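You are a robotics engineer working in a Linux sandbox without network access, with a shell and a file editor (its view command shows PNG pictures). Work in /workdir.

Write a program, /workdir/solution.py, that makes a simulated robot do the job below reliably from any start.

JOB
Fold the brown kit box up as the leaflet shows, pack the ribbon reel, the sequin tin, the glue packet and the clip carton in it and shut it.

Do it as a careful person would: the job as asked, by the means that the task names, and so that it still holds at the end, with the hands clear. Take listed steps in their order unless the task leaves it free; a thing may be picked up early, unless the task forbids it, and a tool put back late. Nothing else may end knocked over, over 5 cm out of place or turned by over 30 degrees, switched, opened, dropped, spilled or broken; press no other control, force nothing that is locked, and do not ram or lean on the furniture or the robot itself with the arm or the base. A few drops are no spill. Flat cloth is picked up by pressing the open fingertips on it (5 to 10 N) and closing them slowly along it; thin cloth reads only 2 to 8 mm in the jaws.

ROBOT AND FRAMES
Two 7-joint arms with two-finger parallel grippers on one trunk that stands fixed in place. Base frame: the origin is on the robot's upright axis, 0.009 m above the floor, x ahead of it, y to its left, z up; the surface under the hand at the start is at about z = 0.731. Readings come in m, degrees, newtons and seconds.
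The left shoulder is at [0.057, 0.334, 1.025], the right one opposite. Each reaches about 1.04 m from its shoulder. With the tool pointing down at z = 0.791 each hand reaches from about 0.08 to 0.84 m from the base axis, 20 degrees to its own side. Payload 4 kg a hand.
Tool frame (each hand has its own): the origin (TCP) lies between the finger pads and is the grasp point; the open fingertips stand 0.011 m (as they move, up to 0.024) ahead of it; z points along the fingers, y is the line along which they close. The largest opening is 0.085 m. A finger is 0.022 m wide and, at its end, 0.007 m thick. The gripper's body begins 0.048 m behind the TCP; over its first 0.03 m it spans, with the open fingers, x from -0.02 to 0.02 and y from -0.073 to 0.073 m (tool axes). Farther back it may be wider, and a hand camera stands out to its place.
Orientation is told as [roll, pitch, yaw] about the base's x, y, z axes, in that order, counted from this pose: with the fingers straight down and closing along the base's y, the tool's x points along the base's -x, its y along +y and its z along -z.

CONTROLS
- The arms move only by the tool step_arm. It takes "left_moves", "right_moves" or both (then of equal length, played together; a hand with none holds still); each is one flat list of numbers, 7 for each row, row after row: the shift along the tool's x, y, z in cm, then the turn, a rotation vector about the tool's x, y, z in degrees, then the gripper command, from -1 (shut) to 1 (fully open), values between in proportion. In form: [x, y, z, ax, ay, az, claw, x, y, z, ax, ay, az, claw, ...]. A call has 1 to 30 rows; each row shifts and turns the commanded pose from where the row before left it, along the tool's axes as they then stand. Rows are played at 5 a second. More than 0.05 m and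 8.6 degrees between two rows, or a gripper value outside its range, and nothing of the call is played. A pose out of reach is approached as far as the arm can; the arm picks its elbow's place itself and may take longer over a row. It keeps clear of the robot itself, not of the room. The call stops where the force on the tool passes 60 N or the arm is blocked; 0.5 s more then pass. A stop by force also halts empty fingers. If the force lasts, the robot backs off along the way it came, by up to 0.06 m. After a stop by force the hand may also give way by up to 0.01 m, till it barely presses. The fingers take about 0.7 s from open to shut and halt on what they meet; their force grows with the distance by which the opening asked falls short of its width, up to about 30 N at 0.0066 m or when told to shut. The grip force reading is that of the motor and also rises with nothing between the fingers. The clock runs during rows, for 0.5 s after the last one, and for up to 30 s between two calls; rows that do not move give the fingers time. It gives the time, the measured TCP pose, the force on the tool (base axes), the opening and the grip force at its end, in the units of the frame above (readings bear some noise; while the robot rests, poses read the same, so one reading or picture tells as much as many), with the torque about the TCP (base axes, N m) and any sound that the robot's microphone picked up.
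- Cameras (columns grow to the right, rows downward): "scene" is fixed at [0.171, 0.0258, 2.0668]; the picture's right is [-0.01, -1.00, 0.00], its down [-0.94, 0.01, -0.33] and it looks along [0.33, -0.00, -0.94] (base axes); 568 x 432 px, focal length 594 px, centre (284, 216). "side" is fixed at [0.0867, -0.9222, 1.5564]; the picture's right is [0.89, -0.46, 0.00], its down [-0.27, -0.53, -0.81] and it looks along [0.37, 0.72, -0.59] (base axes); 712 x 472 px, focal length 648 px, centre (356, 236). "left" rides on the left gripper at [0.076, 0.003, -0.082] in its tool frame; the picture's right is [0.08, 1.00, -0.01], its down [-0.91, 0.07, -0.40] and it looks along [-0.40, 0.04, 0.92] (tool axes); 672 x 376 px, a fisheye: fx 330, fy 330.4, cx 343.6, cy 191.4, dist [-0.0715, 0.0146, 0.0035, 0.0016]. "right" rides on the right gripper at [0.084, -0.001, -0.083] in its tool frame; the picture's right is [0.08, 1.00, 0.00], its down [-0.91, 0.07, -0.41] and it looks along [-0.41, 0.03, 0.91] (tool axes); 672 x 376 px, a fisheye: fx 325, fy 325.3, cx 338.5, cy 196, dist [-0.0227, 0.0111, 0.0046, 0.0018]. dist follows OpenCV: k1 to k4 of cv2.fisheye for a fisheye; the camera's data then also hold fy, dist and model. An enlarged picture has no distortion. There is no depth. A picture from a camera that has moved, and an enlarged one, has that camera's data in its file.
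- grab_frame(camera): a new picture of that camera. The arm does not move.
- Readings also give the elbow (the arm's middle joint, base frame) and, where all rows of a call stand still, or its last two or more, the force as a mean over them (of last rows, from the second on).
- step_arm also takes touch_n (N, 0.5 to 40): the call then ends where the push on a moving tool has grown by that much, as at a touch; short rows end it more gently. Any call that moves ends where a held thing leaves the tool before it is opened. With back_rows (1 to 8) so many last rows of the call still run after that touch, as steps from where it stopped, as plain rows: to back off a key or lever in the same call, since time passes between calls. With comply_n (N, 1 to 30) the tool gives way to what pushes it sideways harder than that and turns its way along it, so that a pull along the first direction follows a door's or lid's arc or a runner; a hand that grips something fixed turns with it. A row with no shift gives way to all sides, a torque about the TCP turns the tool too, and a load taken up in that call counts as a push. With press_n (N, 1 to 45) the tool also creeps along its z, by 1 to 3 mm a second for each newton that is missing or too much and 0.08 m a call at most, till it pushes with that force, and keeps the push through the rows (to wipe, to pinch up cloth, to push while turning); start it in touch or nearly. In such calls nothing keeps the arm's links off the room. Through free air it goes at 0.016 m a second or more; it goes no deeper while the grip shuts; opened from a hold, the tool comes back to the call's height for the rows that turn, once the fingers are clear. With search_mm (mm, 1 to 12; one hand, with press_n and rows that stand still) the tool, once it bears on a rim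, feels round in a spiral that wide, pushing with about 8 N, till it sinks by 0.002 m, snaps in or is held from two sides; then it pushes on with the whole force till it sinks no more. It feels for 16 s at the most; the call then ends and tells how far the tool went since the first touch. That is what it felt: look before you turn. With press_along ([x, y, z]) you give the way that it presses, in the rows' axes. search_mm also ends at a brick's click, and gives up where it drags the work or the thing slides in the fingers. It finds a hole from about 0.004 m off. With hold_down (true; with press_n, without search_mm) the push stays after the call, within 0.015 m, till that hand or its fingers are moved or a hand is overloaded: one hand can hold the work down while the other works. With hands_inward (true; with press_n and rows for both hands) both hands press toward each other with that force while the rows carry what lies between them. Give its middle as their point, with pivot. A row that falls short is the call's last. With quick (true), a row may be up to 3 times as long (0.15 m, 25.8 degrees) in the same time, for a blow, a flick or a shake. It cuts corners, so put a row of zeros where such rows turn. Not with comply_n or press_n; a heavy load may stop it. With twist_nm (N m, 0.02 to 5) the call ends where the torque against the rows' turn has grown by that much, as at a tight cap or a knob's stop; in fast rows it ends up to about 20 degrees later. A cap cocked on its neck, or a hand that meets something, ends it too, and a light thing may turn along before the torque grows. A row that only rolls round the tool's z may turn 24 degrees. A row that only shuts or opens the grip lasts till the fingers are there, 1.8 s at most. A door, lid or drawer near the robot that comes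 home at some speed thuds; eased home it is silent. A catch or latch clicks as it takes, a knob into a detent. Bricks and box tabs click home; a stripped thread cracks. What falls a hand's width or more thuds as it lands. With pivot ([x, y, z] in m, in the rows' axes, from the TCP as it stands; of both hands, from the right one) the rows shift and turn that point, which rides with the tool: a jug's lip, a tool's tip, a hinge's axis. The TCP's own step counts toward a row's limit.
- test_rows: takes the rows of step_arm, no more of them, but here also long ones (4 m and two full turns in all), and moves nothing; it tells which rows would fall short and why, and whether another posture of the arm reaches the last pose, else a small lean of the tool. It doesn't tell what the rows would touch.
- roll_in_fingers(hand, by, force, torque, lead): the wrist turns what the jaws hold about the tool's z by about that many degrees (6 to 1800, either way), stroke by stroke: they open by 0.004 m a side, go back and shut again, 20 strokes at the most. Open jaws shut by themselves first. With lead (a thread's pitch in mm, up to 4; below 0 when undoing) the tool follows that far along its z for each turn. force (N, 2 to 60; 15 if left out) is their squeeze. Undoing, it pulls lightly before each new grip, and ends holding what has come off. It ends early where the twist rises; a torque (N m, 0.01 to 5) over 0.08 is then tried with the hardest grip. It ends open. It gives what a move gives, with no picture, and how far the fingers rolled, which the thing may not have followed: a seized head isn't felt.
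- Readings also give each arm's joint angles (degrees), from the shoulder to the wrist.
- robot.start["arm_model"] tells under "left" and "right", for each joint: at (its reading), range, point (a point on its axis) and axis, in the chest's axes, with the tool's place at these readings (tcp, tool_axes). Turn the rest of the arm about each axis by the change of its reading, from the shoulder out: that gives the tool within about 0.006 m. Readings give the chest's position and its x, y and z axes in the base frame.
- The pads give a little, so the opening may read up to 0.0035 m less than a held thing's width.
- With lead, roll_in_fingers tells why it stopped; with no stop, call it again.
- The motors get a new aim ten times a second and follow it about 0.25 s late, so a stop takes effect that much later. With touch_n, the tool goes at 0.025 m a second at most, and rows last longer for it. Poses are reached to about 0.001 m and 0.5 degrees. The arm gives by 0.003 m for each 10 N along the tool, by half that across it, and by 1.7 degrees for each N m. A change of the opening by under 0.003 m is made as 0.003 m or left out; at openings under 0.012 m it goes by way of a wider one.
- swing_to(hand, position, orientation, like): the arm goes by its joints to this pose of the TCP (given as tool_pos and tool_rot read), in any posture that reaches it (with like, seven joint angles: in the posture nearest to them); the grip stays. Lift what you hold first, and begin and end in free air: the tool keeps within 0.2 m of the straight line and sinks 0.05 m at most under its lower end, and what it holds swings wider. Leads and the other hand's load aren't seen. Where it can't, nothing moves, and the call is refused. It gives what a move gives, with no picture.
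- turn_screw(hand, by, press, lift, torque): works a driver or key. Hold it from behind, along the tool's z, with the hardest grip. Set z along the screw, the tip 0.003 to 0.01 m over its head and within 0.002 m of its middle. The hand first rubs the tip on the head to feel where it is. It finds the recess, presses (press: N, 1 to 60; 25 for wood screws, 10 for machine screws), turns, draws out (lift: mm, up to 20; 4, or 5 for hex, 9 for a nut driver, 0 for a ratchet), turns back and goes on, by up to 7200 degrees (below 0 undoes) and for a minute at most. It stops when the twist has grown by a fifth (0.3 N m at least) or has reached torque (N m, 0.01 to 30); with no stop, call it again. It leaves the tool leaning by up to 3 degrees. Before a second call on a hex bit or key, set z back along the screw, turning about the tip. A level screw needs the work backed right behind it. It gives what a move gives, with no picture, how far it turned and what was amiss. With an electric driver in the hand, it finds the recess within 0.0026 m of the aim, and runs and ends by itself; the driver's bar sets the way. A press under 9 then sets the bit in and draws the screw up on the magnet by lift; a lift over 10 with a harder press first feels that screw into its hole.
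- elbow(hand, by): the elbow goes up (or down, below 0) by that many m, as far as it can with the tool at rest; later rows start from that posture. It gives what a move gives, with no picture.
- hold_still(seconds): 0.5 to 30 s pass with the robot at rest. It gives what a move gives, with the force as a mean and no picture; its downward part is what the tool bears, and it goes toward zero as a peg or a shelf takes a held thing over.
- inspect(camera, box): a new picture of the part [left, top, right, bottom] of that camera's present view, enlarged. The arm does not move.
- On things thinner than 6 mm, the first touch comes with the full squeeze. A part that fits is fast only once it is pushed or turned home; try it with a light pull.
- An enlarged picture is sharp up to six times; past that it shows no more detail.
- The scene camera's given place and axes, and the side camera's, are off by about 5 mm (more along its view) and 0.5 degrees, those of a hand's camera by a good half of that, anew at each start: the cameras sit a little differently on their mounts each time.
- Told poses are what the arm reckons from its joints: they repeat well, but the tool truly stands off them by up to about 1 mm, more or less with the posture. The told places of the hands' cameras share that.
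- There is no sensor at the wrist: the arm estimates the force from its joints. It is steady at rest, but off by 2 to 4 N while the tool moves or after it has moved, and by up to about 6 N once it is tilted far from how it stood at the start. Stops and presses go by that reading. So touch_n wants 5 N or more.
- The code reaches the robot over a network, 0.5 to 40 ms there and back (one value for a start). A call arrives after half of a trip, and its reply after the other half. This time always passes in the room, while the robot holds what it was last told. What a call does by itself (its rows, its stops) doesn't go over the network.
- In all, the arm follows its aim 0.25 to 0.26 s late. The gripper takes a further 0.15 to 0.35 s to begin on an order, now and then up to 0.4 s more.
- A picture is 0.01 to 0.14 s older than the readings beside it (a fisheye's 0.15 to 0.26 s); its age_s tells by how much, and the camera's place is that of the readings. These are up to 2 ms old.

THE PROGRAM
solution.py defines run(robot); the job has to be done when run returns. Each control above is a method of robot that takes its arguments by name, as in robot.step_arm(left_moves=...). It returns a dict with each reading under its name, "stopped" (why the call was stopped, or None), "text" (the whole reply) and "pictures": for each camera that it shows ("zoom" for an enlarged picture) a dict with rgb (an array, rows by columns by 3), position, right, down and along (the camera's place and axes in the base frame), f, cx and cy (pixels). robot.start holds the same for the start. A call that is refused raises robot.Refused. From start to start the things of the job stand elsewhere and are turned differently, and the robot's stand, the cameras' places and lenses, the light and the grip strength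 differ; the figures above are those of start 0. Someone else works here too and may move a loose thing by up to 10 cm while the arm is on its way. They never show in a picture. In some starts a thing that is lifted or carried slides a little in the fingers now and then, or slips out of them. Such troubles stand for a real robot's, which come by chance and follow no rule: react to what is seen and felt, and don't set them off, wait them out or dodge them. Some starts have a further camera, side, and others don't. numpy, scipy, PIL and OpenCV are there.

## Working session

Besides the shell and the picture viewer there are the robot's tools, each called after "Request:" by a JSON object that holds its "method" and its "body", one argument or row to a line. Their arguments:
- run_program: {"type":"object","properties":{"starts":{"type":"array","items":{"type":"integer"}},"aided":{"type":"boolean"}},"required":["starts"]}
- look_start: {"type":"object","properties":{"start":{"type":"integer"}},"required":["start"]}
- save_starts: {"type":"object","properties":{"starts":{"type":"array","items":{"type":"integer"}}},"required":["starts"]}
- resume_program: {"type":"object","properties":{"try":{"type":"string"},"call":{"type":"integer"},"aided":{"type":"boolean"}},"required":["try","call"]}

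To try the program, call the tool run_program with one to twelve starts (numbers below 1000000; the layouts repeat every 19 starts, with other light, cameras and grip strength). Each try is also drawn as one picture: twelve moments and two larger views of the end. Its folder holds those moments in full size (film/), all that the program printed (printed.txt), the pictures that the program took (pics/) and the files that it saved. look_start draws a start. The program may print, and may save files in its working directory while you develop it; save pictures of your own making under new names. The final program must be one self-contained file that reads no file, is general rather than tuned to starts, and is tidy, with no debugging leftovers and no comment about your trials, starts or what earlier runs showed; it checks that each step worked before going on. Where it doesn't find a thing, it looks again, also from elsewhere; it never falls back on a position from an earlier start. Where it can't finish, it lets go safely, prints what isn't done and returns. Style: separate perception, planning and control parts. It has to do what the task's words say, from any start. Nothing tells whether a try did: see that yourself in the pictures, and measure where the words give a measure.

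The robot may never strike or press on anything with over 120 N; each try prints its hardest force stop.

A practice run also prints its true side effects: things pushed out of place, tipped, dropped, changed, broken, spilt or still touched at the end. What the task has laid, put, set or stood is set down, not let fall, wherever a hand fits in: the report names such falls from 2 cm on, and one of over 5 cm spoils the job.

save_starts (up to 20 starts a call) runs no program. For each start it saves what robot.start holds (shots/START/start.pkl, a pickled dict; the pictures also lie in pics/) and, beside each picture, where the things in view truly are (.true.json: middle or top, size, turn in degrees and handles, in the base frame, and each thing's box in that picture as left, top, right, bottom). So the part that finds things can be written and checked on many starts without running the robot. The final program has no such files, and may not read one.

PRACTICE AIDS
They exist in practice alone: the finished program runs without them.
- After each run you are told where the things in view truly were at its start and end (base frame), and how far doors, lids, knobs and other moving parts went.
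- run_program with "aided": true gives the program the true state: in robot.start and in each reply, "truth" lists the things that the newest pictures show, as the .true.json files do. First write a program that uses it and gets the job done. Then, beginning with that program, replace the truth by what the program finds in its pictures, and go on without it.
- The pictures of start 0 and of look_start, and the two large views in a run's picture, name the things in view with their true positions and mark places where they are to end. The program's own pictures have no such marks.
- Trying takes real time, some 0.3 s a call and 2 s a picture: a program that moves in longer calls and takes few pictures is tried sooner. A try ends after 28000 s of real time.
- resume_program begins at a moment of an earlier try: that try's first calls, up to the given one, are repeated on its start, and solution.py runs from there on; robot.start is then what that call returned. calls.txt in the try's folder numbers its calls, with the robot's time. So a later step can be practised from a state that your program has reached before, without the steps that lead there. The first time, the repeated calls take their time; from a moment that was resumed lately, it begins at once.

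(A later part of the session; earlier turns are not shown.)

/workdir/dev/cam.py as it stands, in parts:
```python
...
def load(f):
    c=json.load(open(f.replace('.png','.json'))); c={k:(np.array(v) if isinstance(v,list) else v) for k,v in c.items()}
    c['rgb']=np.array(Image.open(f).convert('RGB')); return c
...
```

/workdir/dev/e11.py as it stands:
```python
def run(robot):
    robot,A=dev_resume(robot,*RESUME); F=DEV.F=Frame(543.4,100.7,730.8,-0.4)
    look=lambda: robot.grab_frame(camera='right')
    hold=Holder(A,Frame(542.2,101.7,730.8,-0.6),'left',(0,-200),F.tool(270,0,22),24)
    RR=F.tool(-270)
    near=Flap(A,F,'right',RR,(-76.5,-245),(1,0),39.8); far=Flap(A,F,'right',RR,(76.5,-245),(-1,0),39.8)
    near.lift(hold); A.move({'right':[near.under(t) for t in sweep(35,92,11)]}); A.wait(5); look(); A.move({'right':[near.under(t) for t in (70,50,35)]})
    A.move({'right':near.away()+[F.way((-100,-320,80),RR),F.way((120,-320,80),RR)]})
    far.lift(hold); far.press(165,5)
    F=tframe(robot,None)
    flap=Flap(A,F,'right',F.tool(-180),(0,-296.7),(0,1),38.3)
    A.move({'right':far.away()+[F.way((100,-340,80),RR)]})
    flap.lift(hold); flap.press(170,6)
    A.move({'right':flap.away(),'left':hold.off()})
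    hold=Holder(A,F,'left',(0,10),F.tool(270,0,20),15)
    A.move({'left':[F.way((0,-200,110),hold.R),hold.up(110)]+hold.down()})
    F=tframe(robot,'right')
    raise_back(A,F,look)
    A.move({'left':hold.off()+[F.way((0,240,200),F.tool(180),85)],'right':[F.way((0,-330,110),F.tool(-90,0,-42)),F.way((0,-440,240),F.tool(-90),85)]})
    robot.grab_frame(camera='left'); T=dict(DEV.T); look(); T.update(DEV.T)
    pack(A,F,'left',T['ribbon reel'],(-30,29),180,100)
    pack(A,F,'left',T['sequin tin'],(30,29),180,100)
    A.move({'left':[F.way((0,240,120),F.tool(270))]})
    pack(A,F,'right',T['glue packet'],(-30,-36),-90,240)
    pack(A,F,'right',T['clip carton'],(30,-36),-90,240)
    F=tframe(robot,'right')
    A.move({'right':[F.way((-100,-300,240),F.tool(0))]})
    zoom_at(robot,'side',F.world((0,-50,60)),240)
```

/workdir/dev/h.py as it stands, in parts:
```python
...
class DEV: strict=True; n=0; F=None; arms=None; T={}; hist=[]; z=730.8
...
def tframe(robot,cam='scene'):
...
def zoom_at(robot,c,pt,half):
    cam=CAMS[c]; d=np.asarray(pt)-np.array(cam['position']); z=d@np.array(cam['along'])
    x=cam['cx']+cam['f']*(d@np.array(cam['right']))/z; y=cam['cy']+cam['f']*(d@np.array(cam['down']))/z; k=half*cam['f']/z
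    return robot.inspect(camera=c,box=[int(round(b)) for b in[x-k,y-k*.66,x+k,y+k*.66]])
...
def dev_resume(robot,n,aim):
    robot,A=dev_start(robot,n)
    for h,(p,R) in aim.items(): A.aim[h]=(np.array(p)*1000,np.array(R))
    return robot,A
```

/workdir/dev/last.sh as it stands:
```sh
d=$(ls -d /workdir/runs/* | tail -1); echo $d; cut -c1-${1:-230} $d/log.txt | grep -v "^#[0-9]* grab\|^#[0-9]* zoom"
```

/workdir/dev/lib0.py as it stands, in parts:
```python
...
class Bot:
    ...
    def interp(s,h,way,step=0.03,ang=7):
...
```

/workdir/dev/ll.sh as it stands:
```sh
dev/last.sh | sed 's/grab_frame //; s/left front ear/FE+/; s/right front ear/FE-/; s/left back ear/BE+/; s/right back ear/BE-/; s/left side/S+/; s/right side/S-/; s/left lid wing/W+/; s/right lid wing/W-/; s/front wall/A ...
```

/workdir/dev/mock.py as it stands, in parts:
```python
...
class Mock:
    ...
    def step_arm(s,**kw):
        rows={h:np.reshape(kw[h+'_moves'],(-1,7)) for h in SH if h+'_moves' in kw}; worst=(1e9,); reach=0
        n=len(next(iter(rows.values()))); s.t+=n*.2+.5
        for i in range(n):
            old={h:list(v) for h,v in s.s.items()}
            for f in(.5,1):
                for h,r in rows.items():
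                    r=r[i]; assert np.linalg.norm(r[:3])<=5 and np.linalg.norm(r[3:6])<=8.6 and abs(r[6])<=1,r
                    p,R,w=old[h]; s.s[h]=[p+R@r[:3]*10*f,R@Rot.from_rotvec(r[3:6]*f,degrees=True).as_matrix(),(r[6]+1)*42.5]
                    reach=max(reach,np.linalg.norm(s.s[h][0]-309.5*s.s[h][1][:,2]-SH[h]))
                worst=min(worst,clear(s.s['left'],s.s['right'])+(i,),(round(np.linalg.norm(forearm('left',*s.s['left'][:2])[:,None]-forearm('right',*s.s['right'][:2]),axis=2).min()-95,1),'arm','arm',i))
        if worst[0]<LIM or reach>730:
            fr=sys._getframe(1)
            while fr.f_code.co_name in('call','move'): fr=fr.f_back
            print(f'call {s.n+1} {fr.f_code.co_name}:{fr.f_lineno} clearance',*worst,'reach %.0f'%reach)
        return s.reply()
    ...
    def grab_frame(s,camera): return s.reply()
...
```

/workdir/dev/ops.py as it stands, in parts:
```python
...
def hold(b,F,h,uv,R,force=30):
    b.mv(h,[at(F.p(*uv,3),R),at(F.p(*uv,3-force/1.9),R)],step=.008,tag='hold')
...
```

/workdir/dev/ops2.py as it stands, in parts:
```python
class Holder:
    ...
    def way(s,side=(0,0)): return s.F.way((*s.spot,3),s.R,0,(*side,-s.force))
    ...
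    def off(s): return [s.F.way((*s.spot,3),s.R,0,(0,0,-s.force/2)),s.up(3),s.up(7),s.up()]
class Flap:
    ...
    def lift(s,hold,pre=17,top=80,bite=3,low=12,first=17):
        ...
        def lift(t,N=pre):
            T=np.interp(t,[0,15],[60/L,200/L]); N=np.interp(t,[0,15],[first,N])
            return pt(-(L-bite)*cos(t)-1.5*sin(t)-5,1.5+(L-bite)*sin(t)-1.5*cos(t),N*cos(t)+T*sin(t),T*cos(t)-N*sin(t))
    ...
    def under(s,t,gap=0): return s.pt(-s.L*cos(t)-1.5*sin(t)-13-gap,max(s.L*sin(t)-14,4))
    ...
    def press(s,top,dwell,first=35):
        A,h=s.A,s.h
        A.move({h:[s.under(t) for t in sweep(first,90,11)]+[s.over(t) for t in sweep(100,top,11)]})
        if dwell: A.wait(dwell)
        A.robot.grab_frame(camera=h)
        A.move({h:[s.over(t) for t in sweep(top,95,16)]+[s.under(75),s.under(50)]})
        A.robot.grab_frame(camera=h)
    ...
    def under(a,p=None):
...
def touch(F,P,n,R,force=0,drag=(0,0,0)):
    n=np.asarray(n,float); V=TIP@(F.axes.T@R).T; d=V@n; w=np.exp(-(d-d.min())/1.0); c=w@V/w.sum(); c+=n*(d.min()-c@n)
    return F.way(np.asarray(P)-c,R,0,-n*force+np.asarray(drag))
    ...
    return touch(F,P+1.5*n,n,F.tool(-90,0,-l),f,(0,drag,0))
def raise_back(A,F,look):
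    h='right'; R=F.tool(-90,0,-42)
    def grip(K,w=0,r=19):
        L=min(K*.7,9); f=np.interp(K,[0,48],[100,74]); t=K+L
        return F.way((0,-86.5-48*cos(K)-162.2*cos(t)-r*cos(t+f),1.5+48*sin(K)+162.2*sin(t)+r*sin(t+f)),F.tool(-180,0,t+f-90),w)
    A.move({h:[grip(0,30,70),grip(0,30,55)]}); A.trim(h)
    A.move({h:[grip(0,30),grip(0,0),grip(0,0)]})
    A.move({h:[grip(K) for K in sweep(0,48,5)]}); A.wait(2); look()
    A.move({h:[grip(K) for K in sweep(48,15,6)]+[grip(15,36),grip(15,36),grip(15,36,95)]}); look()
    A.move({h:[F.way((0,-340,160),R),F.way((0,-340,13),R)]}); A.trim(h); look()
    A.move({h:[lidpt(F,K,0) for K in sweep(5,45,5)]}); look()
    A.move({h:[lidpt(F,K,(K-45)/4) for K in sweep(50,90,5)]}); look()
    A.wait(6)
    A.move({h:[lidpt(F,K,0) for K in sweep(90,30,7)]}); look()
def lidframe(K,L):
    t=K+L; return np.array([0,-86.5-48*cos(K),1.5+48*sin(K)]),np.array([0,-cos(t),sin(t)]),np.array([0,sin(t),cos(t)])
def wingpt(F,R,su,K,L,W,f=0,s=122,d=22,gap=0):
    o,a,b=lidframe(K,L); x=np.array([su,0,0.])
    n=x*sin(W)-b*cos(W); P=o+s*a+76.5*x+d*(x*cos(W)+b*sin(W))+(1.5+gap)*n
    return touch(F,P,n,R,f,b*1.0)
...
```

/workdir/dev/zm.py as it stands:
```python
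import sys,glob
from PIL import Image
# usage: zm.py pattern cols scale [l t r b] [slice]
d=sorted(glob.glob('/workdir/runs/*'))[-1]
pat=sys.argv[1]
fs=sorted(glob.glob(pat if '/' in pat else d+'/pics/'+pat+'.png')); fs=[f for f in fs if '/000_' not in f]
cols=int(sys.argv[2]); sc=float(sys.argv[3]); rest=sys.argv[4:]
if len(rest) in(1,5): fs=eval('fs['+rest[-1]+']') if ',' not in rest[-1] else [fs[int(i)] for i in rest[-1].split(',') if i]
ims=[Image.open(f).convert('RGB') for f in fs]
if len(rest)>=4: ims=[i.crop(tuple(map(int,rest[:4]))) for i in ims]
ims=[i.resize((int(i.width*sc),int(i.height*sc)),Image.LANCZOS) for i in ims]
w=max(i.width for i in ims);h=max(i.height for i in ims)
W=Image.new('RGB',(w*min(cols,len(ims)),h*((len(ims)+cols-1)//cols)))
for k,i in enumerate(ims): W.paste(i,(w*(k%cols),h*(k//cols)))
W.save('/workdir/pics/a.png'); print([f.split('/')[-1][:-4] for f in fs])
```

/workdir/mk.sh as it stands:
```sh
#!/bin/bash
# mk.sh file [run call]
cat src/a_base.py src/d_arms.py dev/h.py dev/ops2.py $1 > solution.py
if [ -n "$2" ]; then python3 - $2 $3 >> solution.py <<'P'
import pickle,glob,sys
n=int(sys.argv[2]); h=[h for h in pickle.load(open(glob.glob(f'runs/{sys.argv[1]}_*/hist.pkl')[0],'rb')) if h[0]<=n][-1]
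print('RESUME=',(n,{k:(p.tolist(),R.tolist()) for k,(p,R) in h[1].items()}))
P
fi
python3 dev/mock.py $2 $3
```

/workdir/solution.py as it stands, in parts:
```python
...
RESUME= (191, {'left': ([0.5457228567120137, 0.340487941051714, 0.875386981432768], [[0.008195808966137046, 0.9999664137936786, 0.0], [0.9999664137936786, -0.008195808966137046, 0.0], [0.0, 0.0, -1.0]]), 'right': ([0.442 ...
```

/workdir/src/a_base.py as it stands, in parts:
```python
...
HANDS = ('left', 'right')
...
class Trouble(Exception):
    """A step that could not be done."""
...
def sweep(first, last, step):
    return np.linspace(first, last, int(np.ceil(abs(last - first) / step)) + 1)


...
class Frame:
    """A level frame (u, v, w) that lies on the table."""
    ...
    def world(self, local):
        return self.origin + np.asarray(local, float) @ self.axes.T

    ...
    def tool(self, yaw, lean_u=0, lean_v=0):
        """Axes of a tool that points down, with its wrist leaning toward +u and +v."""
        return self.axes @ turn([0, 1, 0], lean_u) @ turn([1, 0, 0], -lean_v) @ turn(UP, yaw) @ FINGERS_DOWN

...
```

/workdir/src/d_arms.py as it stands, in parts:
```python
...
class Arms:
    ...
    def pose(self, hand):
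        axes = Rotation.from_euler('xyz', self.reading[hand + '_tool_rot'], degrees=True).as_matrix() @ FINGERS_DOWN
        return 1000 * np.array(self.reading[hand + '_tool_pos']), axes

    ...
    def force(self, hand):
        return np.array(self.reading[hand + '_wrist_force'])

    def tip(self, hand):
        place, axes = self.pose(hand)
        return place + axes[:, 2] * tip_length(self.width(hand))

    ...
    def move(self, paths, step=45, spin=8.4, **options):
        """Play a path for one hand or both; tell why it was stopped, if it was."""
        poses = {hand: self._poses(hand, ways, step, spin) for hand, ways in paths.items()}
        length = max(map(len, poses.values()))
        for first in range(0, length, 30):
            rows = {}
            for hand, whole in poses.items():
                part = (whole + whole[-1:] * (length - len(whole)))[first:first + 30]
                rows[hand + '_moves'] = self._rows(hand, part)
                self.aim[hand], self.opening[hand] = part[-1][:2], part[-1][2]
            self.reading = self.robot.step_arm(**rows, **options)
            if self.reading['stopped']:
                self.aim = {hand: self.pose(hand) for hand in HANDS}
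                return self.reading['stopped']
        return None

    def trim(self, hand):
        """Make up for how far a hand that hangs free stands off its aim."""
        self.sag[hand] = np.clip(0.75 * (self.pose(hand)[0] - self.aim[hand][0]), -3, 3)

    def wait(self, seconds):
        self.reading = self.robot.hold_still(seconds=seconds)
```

View /workdir/pics/a.png

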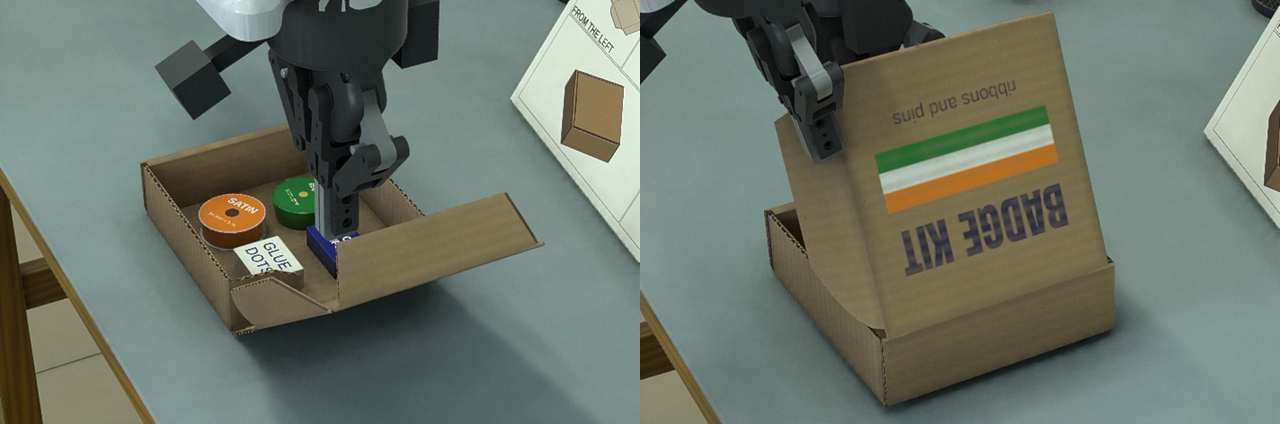

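```bash
cd /workdir
cat >> dev/ops2.py <<'E'
def raise_back(A,F,look,hold):
    h='right'; R=F.tool(0,-30)
    def w(K,L,gap=0,f=3.5): return wingpt(F,R,-1,K,L,63,0 if gap else f,112,15,gap)
    a=w(0,0,25); a=a._replace(tip=np.r_[a.tip[:2],w(0,0).tip[2]],push=np.zeros(3))
    A.move({h:[a._replace(tip=a.tip+[0,0,70]),a]}); A.trim(h)
    A.move({h:[w(0,0)]*2},step=10); look()
    A.move({h:[w(K,min(K*.7,10)) for K in sweep(0,45,4)]}); look()
    A.move({h:[w(K,10) for K in sweep(50,90,5)]}); look()
    A.wait(6)
    A.move({h:[w(K,0,f=2) for K in sweep(90,30,7)]+[w(30,0,40)]}); look()
def squeeze(A,F,K0,look):
    def both(K,L,W,gap=0,s=122,d=22,up=0):
        o,a,b=lidframe(K,L); r={}
        for h,su,yaw in(('left',-1,0),('right',1,-180)):
            R=F.tool(yaw,su*np.interp(W,[80,95],[5,12]),np.interp(K+L,[60,155],[0,-25 if su>0 else 0]))
            w=wingpt(F,R,su,K,L,95,4.5 if W==95 else 0,s,d)
            r[h]=w._replace(tip=w.tip+F.axes@[su*gap,0,up],push=w.push*(W==95)+F.axes@(-a*(K>60)))
        return r
    def go(l,**k): A.move({h:[x[h] for x in l] for h in HANDS},**k)
    go([both(K0,0,60,45,up=130),both(K0,0,60,45)]); A.trim('left'); A.trim('right')
    go([both(K0,0,60,6),both(K0,0,95)],step=8); look()
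    go([both(K,(K-K0)/5,95) for K in sweep(K0,70,4)]); look()
    go([both(K,(K-K0)/5,95) for K in sweep(74,90,4)]); zoom_at(A.robot,'side',F.world((0,-30,90)),200)
    for Ls in((14,20,26,32),(37,42),(48,54),(61,68)):
        go([both(90,L,95) for L in Ls]); look()
        if np.linalg.norm(A.force('right'))>14: raise SystemError
    go([both(90,68,94,15),both(90,68,94,15,up=80)]); look()
E
python3 - <<'E'
s=open('/workdir/dev/e11.py').read()
s=s.replace("sweep(35,92,11)","sweep(35,98,11)").replace("far.lift(hold); far.press(165,5)","far.lift(hold); A.move({'right':[far.under(t) for t in sweep(35,98,11)]}); A.wait(5); look(); A.move({'right':[far.under(t) for t in (70,50,35)]})")
s=s.replace("(0,10),F.tool(270,0,20),15","(0,-20),F.tool(270,0,25),25").replace("raise_back(A,F,look)","raise_back(A,F,lambda: robot.grab_frame(camera='side'),hold)").replace("F.way((0,-330,110),F.tool(-90,0,-42))","F.way((-130,-330,130),F.tool(0,-30))").replace(",29)",",24)")
s=s[:s.index("    A.move({'right':[F.way((-100,-300,240)")]+"""    K0=DEV.T['back wall']['now'] if DEV.T else 40
    A.move({'right':[F.way((100,-200,250),F.tool(-180))],'left':[F.way((-120,200,250),F.tool(135)),F.way((-120,100,250),F.tool(0))]})
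    look=lambda: robot.grab_frame(camera='side')
    squeeze(A,F,K0,look)
    F=tframe(robot,None); R=F.tool(0)
    def top(L,f=2,gap=0):
        o,a,b=lidframe(90,L); return touch(F,o+a*130-b*(1.5+gap),-b,R,f,(0,f/3,0))
    A.move({'right':[F.way((60,-250,200),F.tool(-180))]})
    A.move({'left':[top(60,0,25),top(68),top(79)]},step=15); look()
    if np.linalg.norm(A.force('left'))<12:
        A.move({'left':[top(85),top(91,4)]},step=5); look()
        A.wait(8)
    A.move({'left':[top(90,0,10),top(90,0,110)]}); look()
    A.wait(25)
    zoom_at(robot,'side',F.world((0,0,40)),200)
"""
s=s.replace("T.update(DEV.T)","T.update(DEV.T); T=T or {k:dict(centre=[.5,y,0],size=[.05]*3,yaw=-90) for k,y in(('ribbon reel',.33),('sequin tin',.33),('glue packet',-.35),('clip carton',-.35))}")
open('/workdir/dev/e11.py','w').write(s)
E
./mk.sh dev/e11.py 030 117 2>&1 | tail
```

```text
call 26 press:252 clearance 4.6 link1 link2 0 reach 512
call 68 go:353 clearance 80.7 arm arm 6 reach 747
call 71 go:353 clearance 65.2 arm arm 8 reach 736
call 73 go:353 clearance 73.0 arm arm 0 reach 746
call 75 go:353 clearance 112.1 arm arm 0 reach 746
call 77 go:353 clearance 134.2 base base 0 reach 740
call 79 go:353 clearance 134.2 base base 0 reach 735
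call 83 go:353 clearance 148.1 base base 0 reach 744
call 85 run:395 clearance 162.8 base base 0 reach 735
mock ok: calls 91 time 177
```

```bash
cd /workdir && sed -i 's/np.interp(K+L,\[60,155\],\[0,-25 if su>0 else 0\])/np.interp(K+L,[40,90,155],[-8,-22,-32])*(1 if su>0 else 0)/' dev/ops2.py && ./mk.sh dev/e11.py 030 117 2>&1 | tail
```

```text
call 23 press:249 clearance 4.6 link1 link2 13 reach 512
call 26 press:252 clearance 4.6 link1 link2 0 reach 512
call 68 go:353 clearance 116.8 arm arm 6 reach 732
mock ok: calls 91 time 177
```

Request:
{"method": "resume_program", "body": {
  "try": "030_start0",
  "call": 117,
  "aided": true
}}

```text
start 0: the program crashed; ended at 261 s after 44 calls; force stops 1, the hardest at 85 N; side effects: kit box is still touched; picture: runs/040_start0/film.png
truly, at the start (base frame, m): brown kit box middle [0.594, 0.102, 0.732], turned 177.0 degrees; ribbon reel middle [0.512, 0.345, 0.74], turned -66.0 degrees; brown kit box inside top [0.594, 0.1, 0.734], turned 177.0 degrees; sequin tin middle [0.617, 0.333, 0.74], turned -93.0 degrees; glue packet middle [0.485, -0.352, 0.74], turned -113.0 degrees; clip carton middle [0.649, -0.341, 0.739], turned -75.0 degrees; brown kit box lid flap middle [0.58, -0.215, 0.732], turned to 0.0 degrees (shut 90.0, open 0.0); brown kit box right lid wing middle [0.489, -0.113, 0.732], turned to 0.0 degrees (shut 90.0, open 0.0); brown kit box lid middle [0.585, -0.114, 0.732], turned to 0.0 degrees (shut 90.0, open 0.0); brown kit box right front ear middle [0.494, 0.219, 0.732], turned to -0.0 degrees (shut 90.0, open 0.0); brown kit box left lid wing middle [0.68, -0.121, 0.732], turned to 0.0 degrees (shut 90.0, open 0.0); brown kit box right back ear middle [0.484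, -0.003, 0.732], turned to 0.0 degrees (shut 90.0, open 0.0); brown kit box inner wall middle [0.602, 0.267, 0.732], turned to 0.0 degrees (shut 90.0, open 0.0); brown kit box wall top middle [0.6, 0.24, 0.732], turned to -0.0 degrees (shut 90.0, open 0.0); brown kit box back wall middle [0.589, -0.009, 0.732], turned to -0.0 degrees (shut 90.0, open 0.0); brown kit box front wall middle [0.599, 0.213, 0.732], turned to -0.0 degrees (shut 90.0, open 0.0)
truly, at the end (base frame, m): brown kit box middle [0.553, 0.069, 0.732], turned -180.0 degrees; ribbon reel middle [0.512, 0.345, 0.74], turned -66.0 degrees; brown kit box inside top [0.553, 0.068, 0.734], turned -180.0 degrees; sequin tin middle [0.617, 0.333, 0.74], turned -93.0 degrees; glue packet middle [0.485, -0.352, 0.74], turned -113.0 degrees; clip carton middle [0.649, -0.341, 0.739], turned -75.0 degrees; brown kit box left side middle [0.635, 0.07, 0.756], turned to 89.4 degrees (shut 90.0, open 0.0); brown kit box left back ear middle [0.608, -0.016, 0.756], turned to 84.8 degrees (shut 90.0, open 0.0); brown kit box back wall middle [0.554, -0.037, 0.746], turned to 36.0 degrees (shut 90.0, open 0.0); brown kit box right back ear middle [0.499, -0.015, 0.756], turned to 86.5 degrees (shut 90.0, open 0.0); brown kit box right side middle [0.472, 0.069, 0.756], turned to 90.6 degrees (shut 90.0, open 0.0); brown kit box inner wall middle [0.553, 0.149, 0.756], turned to 88.6 degrees (shut 90.0, open 0.0); brown kit box front wall middle [0.553, 0.156, 0.756], turned to 89.4 degrees (shut 90.0, open 0.0); brown kit box wall top middle [0.553, 0.153, 0.78], turned to 90.5 degrees (shut 90.0, open 0.0); brown kit box right lid wing middle [0.466, -0.117, 0.821], turned to 53.9 degrees (shut 90.0, open 0.0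); brown kit box lid flap middle [0.554, -0.176, 0.867], turned to 100.9 degrees (shut 90.0, open 0.0)
truly, parts that move: brown kit box lid flap turns from 90 (shut) to 0 (open) degrees: 0 at the start, 0 to 170.7 on the way, 100.9 at the end; brown kit box right lid wing turns from 90 (shut) to 0 (open) degrees: 0 at the start, 0 to 95.2 on the way, 53.9 at the end; brown kit box lid turns from 90 (shut) to 0 (open) degrees: 0 at the start, 0 to 11.6 on the way, -0 at the end; brown kit box right front ear turns from 90 (shut) to 0 (open) degrees: -0 at the start, -0 to 89.6 on the way, 89.6 at the end; brown kit box left lid wing turns from 90 (shut) to 0 (open) degrees: 0 at the start, 0 to 95.4 on the way, 54.1 at the end; brown kit box right back ear turns from 90 (shut) to 0 (open) degrees: 0 at the start, 0 to 89.5 on the way, 86.5 at the end; brown kit box inner wall turns from 90 (shut) to 0 (open) degrees: 0 at the start, 0 to 88.6 on the way, 88.6 at the end; brown kit box wall top turns from 90 (shut) to 0 (open) degrees: -0 at the start, -0 to 90.8 on the way, 90.5 at the end
Traceback (most recent call last):
  File "solution.py", line 382, in run
    pack(A,F,'left',T['ribbon reel'],(-30,24),180,100)
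    ~~~~^^^^^^^^^^^^^^^^^^^^^^^^^^^^^^^^^^^^^^^^^^^^^^
  File "solution.py", line 330, in pack
    A.move({h:[G.way((0,0,high),R,o),G.way((0,0,40),R,o)]}); A.trim(h)
    ~~~~~~^^^^^^^^^^^^^^^^^^^^^^^^^^^^^^^^^^^^^^^^^^^^^^^^^
  File "solution.py", line 146, in move
    self.reading = self.robot.step_arm(**rows, **options)
                   ~~~~~~~~~~~~~~~~~~~^^^^^^^^^^^^^^^^^^^
  File "solution.py", line 192, in call
    if DEV.strict and r.get('stopped') and 'touch_n' not in kw: raise SystemError('stopped')
                                                                ^^^^^^^^^^^^^^^^^^^^^^^^^^^^
SystemError: stopped
```

```bash
cd /workdir && dev/ll.sh | sed 's/BE+=81.9, //; s/BE-=86.[56]//' | grep -v "lift\|press |\|pack |\|size"; python3 dev/zm.py '*zoom' 2 .9 -2:
```

```text
/workdir/runs/040_start0
#122 run |r -87.3,-243.2,25.9 e=-1.6,1.5,0.3 f=3.7,-2.1,-2.5 
#123 run 
#124 <lambda> right T: , W-=95.2
#125 run |r -122.6,-244.8,9.2 
#126 run |r 120.9,-319.8,78.7 e=1.1,-0.0,-1.5 f=0.5,-0.5,1.0 
#131 run |r 87.6,-245.1,27.6 e=2.5,0.9,1.6 f=-3.5,0.4,-1.9 
#132 run 
#133 <lambda> right T: W+=95.4, , W-=54.0
#134 run |r 122.6,-244.7,8.3 e=0.1,1.3,-1.1 f=0.8,0.5,-0.5 
   frame 543.7,100.6,-0.5 8
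#135 run |r 100.5,-339.8,77.9 e=0.9,1.3,-2.6 f=0.3,-2.1,0.5 
#141 press 
#142 press right T: W+=54.1, flap=170.7, , W-=54.0
#144 press right T: W+=54.1, flap=101.1, , W-=54.0
#145 run |l -1.2,-198.0,77.7 e=0.9,0.8,-2.3 f=-0.4,-0.4,1.7 |r 0.1,-335.5,79.7 e=0.6,0.7,-1.4 f=-0.8,-0.5,2.1 
#146 run |l 0.5,-20.0,7.0 e=5.9,-2.9,18.2 f=-0.1,0.5,-31.8 
#147 run right T: flap=101.0, 
   frame 544.5,100.6,-0.6 6
#148 raise_back |r -116.0,-246.7,7.3 
#149 raise_back |r -92.8,-246.5,8.2 e=-1.9,0.2,-1.6 f=5.5,-1.2,1.2 
#150 <lambda> side T: , W-=66.4
#151 raise_back |r -91.8,-180.7,129.0 
#152 <lambda> side T: back=43.0, BE+=85.5, lid=11.6, flap=101.0, BE-=87.1, W-=70.6
#153 raise_back |r -92.4,-60.7,153.6 
#154 <lambda> side T: back=89.0, BE+=89.5, flap=101.0, BE-=89.5, W-=69.7
#155 raise_back 
#156 raise_back |r -128.8,-233.5,70.3 
#157 <lambda> side T: back=39.5, BE+=85.1, BE-=86.9, W-=54.0
#158 run |l 0.4,-20.1,7.3 e=0.3,-250.0,-181.0 f=-0.6,-0.7,-3.8 SHORT[4, 50, -13, 96, -27, 32, -79] |r -127.7,-321.9,124.4 e=-139.6,118.6,-105.8 f=0.2,-2.4,1.1 SHORT[68, 16, 47, 145, -20, -4, 173] 
#159 run left T: back=39.5, BE+=85.1, BE-=86.9, W-=54.0
#160 <lambda> right T: back=39.5, BE+=85.1, flap=101.0, BE-=86.9, W-=54.0Traceback (most recent call last):
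  File "/workdir/dev/zm.py", line 12, in <module>
    w=max(i.width for i in ims);h=max(i.height for i in ims)
ValueError: max() iterable argument is empty
```

View /workdir/pics/a.png

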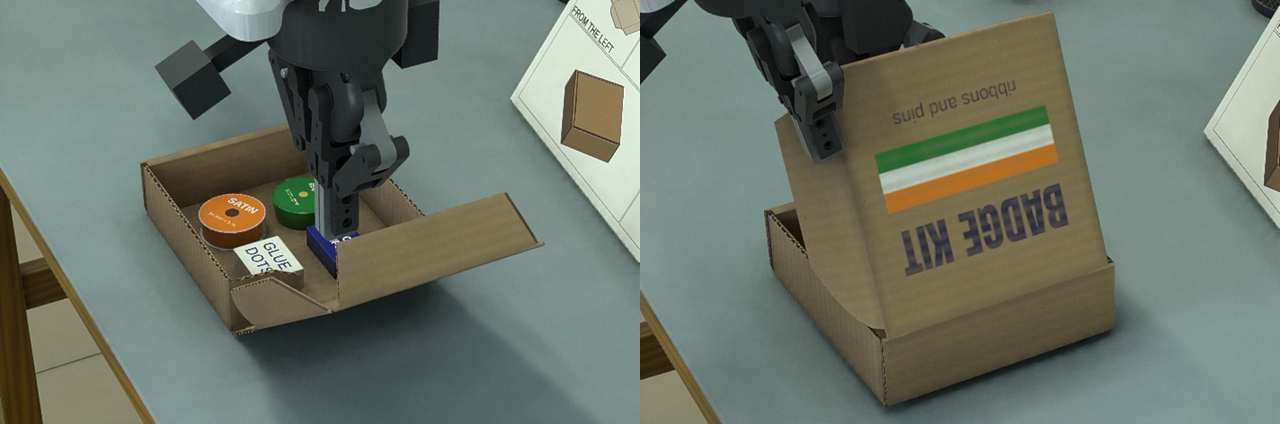

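```bash
cd /workdir && python3 -c "
import pickle
h=pickle.load(open('runs/040_start0/hist.pkl','rb'))
for n,a,r in h:
    if n in(158,161): print(n,[l for l in r['text'].split('\n') if not l.startswith(('left_','right_','chest'))],[k for k in r if not k.startswith(('left_','right_','chest'))])
s=pickle.load(open('shots/0/start.pkl','rb')); print(s['arm_model']['right'])
import numpy as np
for hd in('left','right'):
    J=np.array([r[hd+'_joint angles'] for n,a,r in h]); print(J.min(0),J.max(0))
"
```

```text
158 ['time: 259.4', 'right hand out of reach, approached as far as the arm can: row 3 (row 3: joint 4, 7 at its end (1 is at the shoulder); short by 0.01 m and 0.0 degrees)', "left joints allow a turn about the tool's z of: [330.0, -120.0]", "right joints allow a turn about the tool's z of: [360.0, -100.0]"] ['stopped', 'text', 'time', 'right hand out of reach, approached as far as the arm can', "left joints allow a turn about the tool's z of", "right joints allow a turn about the tool's z of"]
161 ['time: 260.7', "left joints allow a turn about the tool's z of: [330.0, -120.0]", 'stops so far: 1, the hardest at 85 N', 'stopped in row 4 (left hand): the force on the tool passed its limit at 85 N (the readings are from after the stop); the commanded pose is now the measured one'] ['stopped', 'text', 'time', "left joints allow a turn about the tool's z of", 'stops so far', 'stopped in row 4 (left hand)']
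{'at': [-13.75, 33.35, -49.71, 86.84, 26.11, 72.02, 140.59], 'range': [[-175.0, 175.0], [-126.0, 126.0], [-175.0, 175.0], [2.0, 145.0], [-175.0, 175.0], [-117.0, 117.0], [-175.0, 175.0]], 'point': [[0.06, -0.33, -0.1284], [0.0587, -0.3352, 0.0], [0.1695, -0.3689, 0.1757], [0.2789, -0.3914, 0.3542], [0.429, -0.2605, 0.2924], [0.5067, -0.1963, 0.2597], [0.5065, -0.1961, 0.0923]], 'axis': [[0.0, 0.0, 1.0], [0.2376, 0.9714, 0.0], [-0.534, 0.1306, -0.8354], [-0.4653, 0.7796, 0.4193], [-0.7344, -0.6044, 0.3089], [-0.6353, 0.7723, 0.0007], [0.0006, -0.0004, 1.0]], 'slides': [False, False, False, False, False, False, False], 'tcp': [0.5064, -0.196, -0.0498], 'tool_axes': [[-1.0, -0.0006, 0.0006], [-0.0006, 1.0, 0.0004], [-0.0006, 0.0004, -1.0]]}
[   3.4   48.9  -14.3   77.   -27.6   30.3 -107.8] [ 29.6  56.   -4.5  96.9 -21.8  44.7 -78. ]
[ 24.3  15.9   0.   58.3 -51.6 -33.  -83.8] [ 88.5  67.   60.1 145.1  63.8  72.9 173.2]
```

```bash
cd /workdir
python3 - <<'E'
s=open('/workdir/src/d_arms.py').read()
s=s.replace("""            if self.reading['stopped']:
                self.aim = {hand: self.pose(hand) for hand in HANDS}
                return self.reading['stopped']""","""            if 'out of reach' in self.reading['text']:
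                raise Trouble('a pose was out of reach')
            if self.reading['stopped']:
                self.aim = {hand: self.pose(hand) for hand in HANDS}
                return self.reading['stopped']""")
open('/workdir/src/d_arms.py','w').write(s)
s=open('/workdir/dev/e11.py').read()
s="""def run(robot):
    robot,A=dev_resume(robot,*RESUME); F=DEV.F=Frame(544.5,100.6,730.8,-0.6)
    look=lambda: robot.grab_frame(camera='right'); hold=Holder(A,F,'left',(0,-20),F.tool(270,0,25),25)
"""+s[s.index("    A.move({'left':hold.off()+[F.way((0,240,200)"):].replace("F.way((-130,-330,130),F.tool(0,-30))","F.way((-140,-240,220),F.tool(-30))")
open('/workdir/dev/e13.py','w').write(s)
s=open('/workdir/dev/mock.py').read()
s=s.replace("reach=0","reach=0; near=999").replace("                worst=min","                    near=min(near,np.linalg.norm(s.s[h][0]-309.5*s.s[h][1][:,2]-SH[h]))\n                worst=min").replace("reach>730:","reach>730 or near<290:").replace("'reach %.0f'%reach","'reach %.0f..%.0f'%(near,reach)")
open('/workdir/dev/mock.py','w').write(s)
E
./mk.sh dev/e13.py 040 157 2>&1 | tail
```

```text
call 28 go:355 clearance 115.6 arm arm 6 reach 493..732
mock ok: calls 51 time 99
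```

Request:
{"method": "resume_program", "body": {
  "try": "040_start0",
  "call": 157,
  "aided": true
}}

```text
start 0: the program crashed; ended at 312 s after 25 calls; force stops 0; side effects: none; picture: runs/041_start0/film.png
truly, at the start (base frame, m): brown kit box middle [0.594, 0.102, 0.732], turned 177.0 degrees; ribbon reel middle [0.512, 0.345, 0.74], turned -66.0 degrees; brown kit box inside top [0.594, 0.1, 0.734], turned 177.0 degrees; sequin tin middle [0.617, 0.333, 0.74], turned -93.0 degrees; glue packet middle [0.485, -0.352, 0.74], turned -113.0 degrees; clip carton middle [0.649, -0.341, 0.739], turned -75.0 degrees; brown kit box lid flap middle [0.58, -0.215, 0.732], turned to 0.0 degrees (shut 90.0, open 0.0); brown kit box right lid wing middle [0.489, -0.113, 0.732], turned to 0.0 degrees (shut 90.0, open 0.0); brown kit box lid middle [0.585, -0.114, 0.732], turned to 0.0 degrees (shut 90.0, open 0.0); brown kit box right front ear middle [0.494, 0.219, 0.732], turned to -0.0 degrees (shut 90.0, open 0.0); brown kit box left lid wing middle [0.68, -0.121, 0.732], turned to 0.0 degrees (shut 90.0, open 0.0); brown kit box right back ear middle [0.484, -0.003, 0.732], turned to 0.0 degrees (shut 90.0, open 0.0); brown kit box inner wall middle [0.602, 0.267, 0.732], turned to 0.0 degrees (shut 90.0, open 0.0); brown kit box wall top middle [0.6, 0.24, 0.732], turned to -0.0 degrees (shut 90.0, open 0.0); brown kit box back wall middle [0.589, -0.009, 0.732], turned to -0.0 degrees (shut 90.0, open 0.0); brown kit box front wall middle [0.599, 0.213, 0.732], turned to -0.0 degrees (shut 90.0, open 0.0)
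truly, at the end (base frame, m): brown kit box middle [0.545, 0.101, 0.732], turned 180.0 degrees; ribbon reel middle [0.516, 0.125, 0.743], turned -66.0 degrees; brown kit box inside top [0.545, 0.099, 0.734], turned 180.0 degrees; sequin tin middle [0.575, 0.125, 0.743], turned -93.0 degrees; glue packet middle [0.515, 0.064, 0.743], turned -91.0 degrees; clip carton middle [0.575, 0.065, 0.742], turned -90.0 degrees; brown kit box wall top middle [0.545, 0.184, 0.78], turned to 90.7 degrees (shut 90.0, open 0.0); brown kit box front wall middle [0.545, 0.188, 0.756], turned to 89.4 degrees (shut 90.0, open 0.0); brown kit box inner wall middle [0.545, 0.18, 0.756], turned to 88.4 degrees (shut 90.0, open 0.0); brown kit box left lid wing middle [0.632, -0.08, 0.828], turned to 54.1 degrees (shut 90.0, open 0.0); brown kit box lid flap middle [0.544, -0.134, 0.878], turned to 101.0 degrees (shut 90.0, open 0.0); brown kit box lid middle [0.544, -0.086, 0.814], turned to -0.1 degrees (shut 90.0, open 0.0); brown kit box left back ear middle [0.599, 0.015, 0.756], turned to 85.1 degrees (shut 90.0, open 0.0); brown kit box left side middle [0.627, 0.1, 0.756], turned to 89.2 degrees (shut 90.0, open 0.0); brown kit box right lid wing middle [0.456, -0.079, 0.828], turned to 54.0 degrees (shut 90.0, open 0.0); brown kit box right back ear middle [0.49, 0.016, 0.756], turned to 86.9 degrees (shut 90.0, open 0.0)
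truly, parts that move: brown kit box lid flap turns from 90 (shut) to 0 (open) degrees: 0 at the start, 0 to 170.7 on the way, 101 at the end; brown kit box right lid wing turns from 90 (shut) to 0 (open) degrees: 0 at the start, 0 to 95.2 on the way, 54 at the end; brown kit box lid turns from 90 (shut) to 0 (open) degrees: 0 at the start, -0.1 to 11.6 on the way, -0.1 at the end; brown kit box right front ear turns from 90 (shut) to 0 (open) degrees: -0 at the start, -0 to -0 on the way, -0 at the end; brown kit box left lid wing turns from 90 (shut) to 0 (open) degrees: 0 at the start, 0 to 95.4 on the way, 54.1 at the end; brown kit box right back ear turns from 90 (shut) to 0 (open) degrees: 0 at the start, 0 to 89.5 on the way, 86.9 at the end; brown kit box inner wall turns from 90 (shut) to 0 (open) degrees: 0 at the start, 0 to 88.4 on the way, 88.4 at the end; brown kit box wall top turns from 90 (shut) to 0 (open) degrees: -0 at the start, -0 to 90.8 on the way, 90.7 at the end
Traceback (most recent call last):
  File "solution.py", line 375, in run
    K0=DEV.T['back wall']['now'] if DEV.T else 40
       ~~~~~^^^^^^^^^^^^^
KeyError: 'back wall'
```

```bash
cd /workdir && dev/ll.sh | sed 's/BE+=81.9, //; s/BE-=86.[56]//' | grep -v "lift\|press |\|pack |\|size"; rm pics/a.png; python3 dev/zm.py '*zoom' 2 .9 -2:
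```

```text
/workdir/runs/041_start0
#158 run |l 0.4,240.4,200.0 w=85.0 |r 0.7,-440.5,238.1 e=0.7,-0.6,-1.9 f=0.2,-1.3,0.3 w=85.0 
#159 run left T: W+=54.1, flap=101.0, BE-=86.9, W-=54.0
#160 <lambda> right T: W+=54.1, flap=101.0, BE-=86.9, W-=54.0
#171 run |l -0.5,240.1,120.4 
#182 run right T: BE+=85.1, W+=54.1, flap=101.0, BE-=86.9, W-=54.0
   frame 544.7,100.7,-0.3 3Traceback (most recent call last):
  File "/workdir/dev/zm.py", line 12, in <module>
    w=max(i.width for i in ims);h=max(i.height for i in ims)
ValueError: max() iterable argument is empty
```

View /workdir/pics/a.png

```text
The path /workdir/pics/a.png does not exist. Please provide a valid path.
```

```bash
cd /workdir && python3 - <<'E'
s=open('/workdir/dev/e13.py').read()
s="""def run(robot):
    robot,A=dev_resume(robot,*RESUME); F=DEV.F=Frame(544.7,100.7,730.8,-0.3); K0=39.5
"""+s[s.index("    A.move({'right':[F.way((100,-200,250)"):]
open('/workdir/dev/e14.py','w').write(s)
E
./mk.sh dev/e14.py 041 182 2>&1 | tail
```

```text
call 3 go:355 clearance 109.9 arm arm 6 reach 492..732
mock ok: calls 29 time 62
```

Request:
{"method": "resume_program", "body": {
  "try": "041_start0",
  "call": 182,
  "aided": true
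}}

```text
start 0: the program ran to its end; ended at 377 s after 29 calls; force stops 0; side effects: none; picture: runs/042_start0/film.png
truly, at the start (base frame, m): brown kit box middle [0.594, 0.102, 0.732], turned 177.0 degrees; ribbon reel middle [0.512, 0.345, 0.74], turned -66.0 degrees; brown kit box inside top [0.594, 0.1, 0.734], turned 177.0 degrees; sequin tin middle [0.617, 0.333, 0.74], turned -93.0 degrees; glue packet middle [0.485, -0.352, 0.74], turned -113.0 degrees; clip carton middle [0.649, -0.341, 0.739], turned -75.0 degrees; brown kit box lid flap middle [0.58, -0.215, 0.732], turned to 0.0 degrees (shut 90.0, open 0.0); brown kit box right lid wing middle [0.489, -0.113, 0.732], turned to 0.0 degrees (shut 90.0, open 0.0); brown kit box lid middle [0.585, -0.114, 0.732], turned to 0.0 degrees (shut 90.0, open 0.0); brown kit box right front ear middle [0.494, 0.219, 0.732], turned to -0.0 degrees (shut 90.0, open 0.0); brown kit box left lid wing middle [0.68, -0.121, 0.732], turned to 0.0 degrees (shut 90.0, open 0.0); brown kit box right back ear middle [0.484, -0.003, 0.732], turned to 0.0 degrees (shut 90.0, open 0.0); brown kit box inner wall middle [0.602, 0.267, 0.732], turned to 0.0 degrees (shut 90.0, open 0.0); brown kit box wall top middle [0.6, 0.24, 0.732], turned to -0.0 degrees (shut 90.0, open 0.0); brown kit box back wall middle [0.589, -0.009, 0.732], turned to -0.0 degrees (shut 90.0, open 0.0); brown kit box front wall middle [0.599, 0.213, 0.732], turned to -0.0 degrees (shut 90.0, open 0.0)
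truly, at the end (base frame, m): brown kit box middle [0.529, 0.219, 0.732], turned 177.0 degrees; ribbon reel middle [0.501, 0.24, 0.743], turned -68.0 degrees; brown kit box inside top [0.529, 0.218, 0.734], turned 177.0 degrees; sequin tin middle [0.562, 0.236, 0.743], turned -96.0 degrees; glue packet middle [0.499, 0.178, 0.743], turned -93.0 degrees; clip carton middle [0.558, 0.175, 0.742], turned -93.0 degrees; brown kit box lid flap middle [0.518, -0.018, 0.875], turned to 101.4 degrees (shut 90.0, open 0.0); brown kit box wall top middle [0.533, 0.303, 0.78], turned to 90.7 degrees (shut 90.0, open 0.0); brown kit box left lid wing middle [0.608, 0.034, 0.827], turned to 57.2 degrees (shut 90.0, open 0.0); brown kit box inner wall middle [0.533, 0.299, 0.756], turned to 88.4 degrees (shut 90.0, open 0.0); brown kit box front wall middle [0.533, 0.306, 0.756], turned to 89.4 degrees (shut 90.0, open 0.0); brown kit box lid middle [0.521, 0.031, 0.812], turned to -0.2 degrees (shut 90.0, open 0.0); brown kit box left front ear middle [0.586, 0.3, 0.757], turned to 89.6 degrees (shut 90.0, open 0.0); brown kit box right side middle [0.448, 0.223, 0.756], turned to 90.7 degrees (shut 90.0, open 0.0); brown kit box left side middle [0.611, 0.216, 0.756], turned to 89.2 degrees (shut 90.0, open 0.0); brown kit box right lid wing middle [0.433, 0.042, 0.826], turned to 55.0 degrees (shut 90.0, open 0.0)
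truly, parts that move: brown kit box lid flap turns from 90 (shut) to 0 (open) degrees: 0 at the start, 0 to 117.7 on the way, 101.4 at the end; brown kit box right lid wing turns from 90 (shut) to 0 (open) degrees: 0 at the start, 0 to 95.5 on the way, 55 at the end; brown kit box lid turns from 90 (shut) to 0 (open) degrees: 0 at the start, -0.7 to 6.9 on the way, -0.2 at the end; brown kit box right front ear turns from 90 (shut) to 0 (open) degrees: -0 at the start, -0 to -0 on the way, -0 at the end; brown kit box left lid wing turns from 90 (shut) to 0 (open) degrees: 0 at the start, 0 to 100.1 on the way, 57.2 at the end; brown kit box right back ear turns from 90 (shut) to 0 (open) degrees: 0 at the start, 0 to 88.3 on the way, 86.8 at the end; brown kit box inner wall turns from 90 (shut) to 0 (open) degrees: 0 at the start, 0 to 88.4 on the way, 88.4 at the end; brown kit box wall top turns from 90 (shut) to 0 (open) degrees: -0 at the start, -0 to 90.7 on the way, 90.7 at the end
```

```bash
cd /workdir && dev/ll.sh | sed 's/BE+=81.9, //; s/BE-=86.[56]//' | grep -v "lift\|press |\|pack |\|size"; python3 dev/zm.py '*zoom' 2 .9 -2:
```

```text
/workdir/runs/042_start0
#183 run |l -119.2,122.8,249.2 |r 100.5,-200.4,248.8 
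#184 run |l -119.1,98.7,249.8 e=1.0,-1.3,-0.2 f=-2.3,-0.5,-0.1 |r 100.6,-200.4,248.8 
#185 squeeze |l -131.1,-202.8,123.2 e=1.1,-1.5,-1.2 f=-1.3,-0.2,-0.2 |r 132.2,-200.2,124.0 
#186 squeeze |l -84.2,-200.0,122.5 e=-0.1,-0.7,-2.6 f=2.4,1.3,-0.8 |r 85.3,-199.3,123.0 e=1.5,-0.1,-0.6 f=-2.1,0.8,-2.1 
#187 <lambda> side T: back=35.3, BE+=84.5, W+=97.4, lid=-0.7, flap=101.0, , W-=95.5
#188 squeeze |l -84.1,-106.1,165.4 e=0.5,-0.9,-2.6 f=1.2,1.5,0.6 |r 84.5,-104.6,165.8 e=1.1,-0.4,-1.4 f=-2.8,-1.1,0.3 
#189 <lambda> side T: back=57.5, BE+=87.1, W+=98.9, lid=1.0, flap=101.0, BE-=88.0, W-=95.2 tilt 1
#190 squeeze |l -85.2,-39.7,162.5 e=-0.3,-1.6,-0.9 f=1.4,1.9,-1.0 |r 84.2,-37.9,163.7 e=0.8,-1.0,0.9 f=-2.4,-0.0,-1.8 
#191 squeeze inspect side T: back=58.4, BE+=87.1, W+=100.0, lid=5.9, flap=101.0, BE-=88.0, W-=93.3
#192 squeeze |l -85.4,-0.2,137.8 e=-0.4,-1.5,-1.2 f=0.7,1.7,-1.9 |r 83.5,2.1,138.2 
#193 <lambda> side T: back=62.8, BE+=87.5, W+=93.1, lid=6.8, flap=101.0, BE-=88.3, W-=93.0
#194 squeeze |l -85.3,14.7,122.4 |r 83.3,15.7,122.0 
#195 <lambda> side T: back=63.9, BE+=87.6, W+=90.9, lid=6.0, flap=101.0, BE-=88.3, W-=87.4
#196 squeeze |l -85.1,27.6,100.3 |r 83.8,29.7,101.5 
#197 <lambda> side T: back=61.7, BE+=87.4, W+=87.8, lid=6.3, flap=117.7, BE-=88.2, W-=83.2
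#198 squeeze |l -84.6,36.5,72.1 |r 82.2,39.9,70.8 e=-1.1,0.7,-1.0 f=1.3,0.2,-0.3 
#199 <lambda> side T: back=51.9, BE+=86.5, W+=62.2, lid=1.4, flap=102.1, BE-=87.7, W-=55.1
#200 squeeze |l -102.4,35.7,151.7 |r 102.4,37.6,152.5 
#201 <lambda> side T: back=38.4, BE+=85.0, W+=57.2, flap=101.4, BE-=86.8, W-=55.0
   frame 529.2,219.4,-2.6 4
#202 run |r 59.3,-249.4,198.7 e=-0.6,0.6,-1.8 f=0.0,-0.1,-0.1 
#203 run |l -1.2,38.1,76.1 
#204 <lambda> side T: BE+=85.0, W+=57.2, flap=101.4, BE-=86.8
#205 run |l -2.7,46.1,46.8 
#206 <lambda> side T: back=38.4, BE+=85.0, W+=57.2, flap=101.4, BE-=86.8
#207 run 
#208 run |l -0.5,44.2,160.5 
#209 <lambda> side T: W+=57.2, flap=101.4, BE-=86.8, W-=55.0
#210 run 
#211 run inspect side T: W+=57.2, flap=101.4, W-=55.0
['239_zoom', '261_zoom']
```

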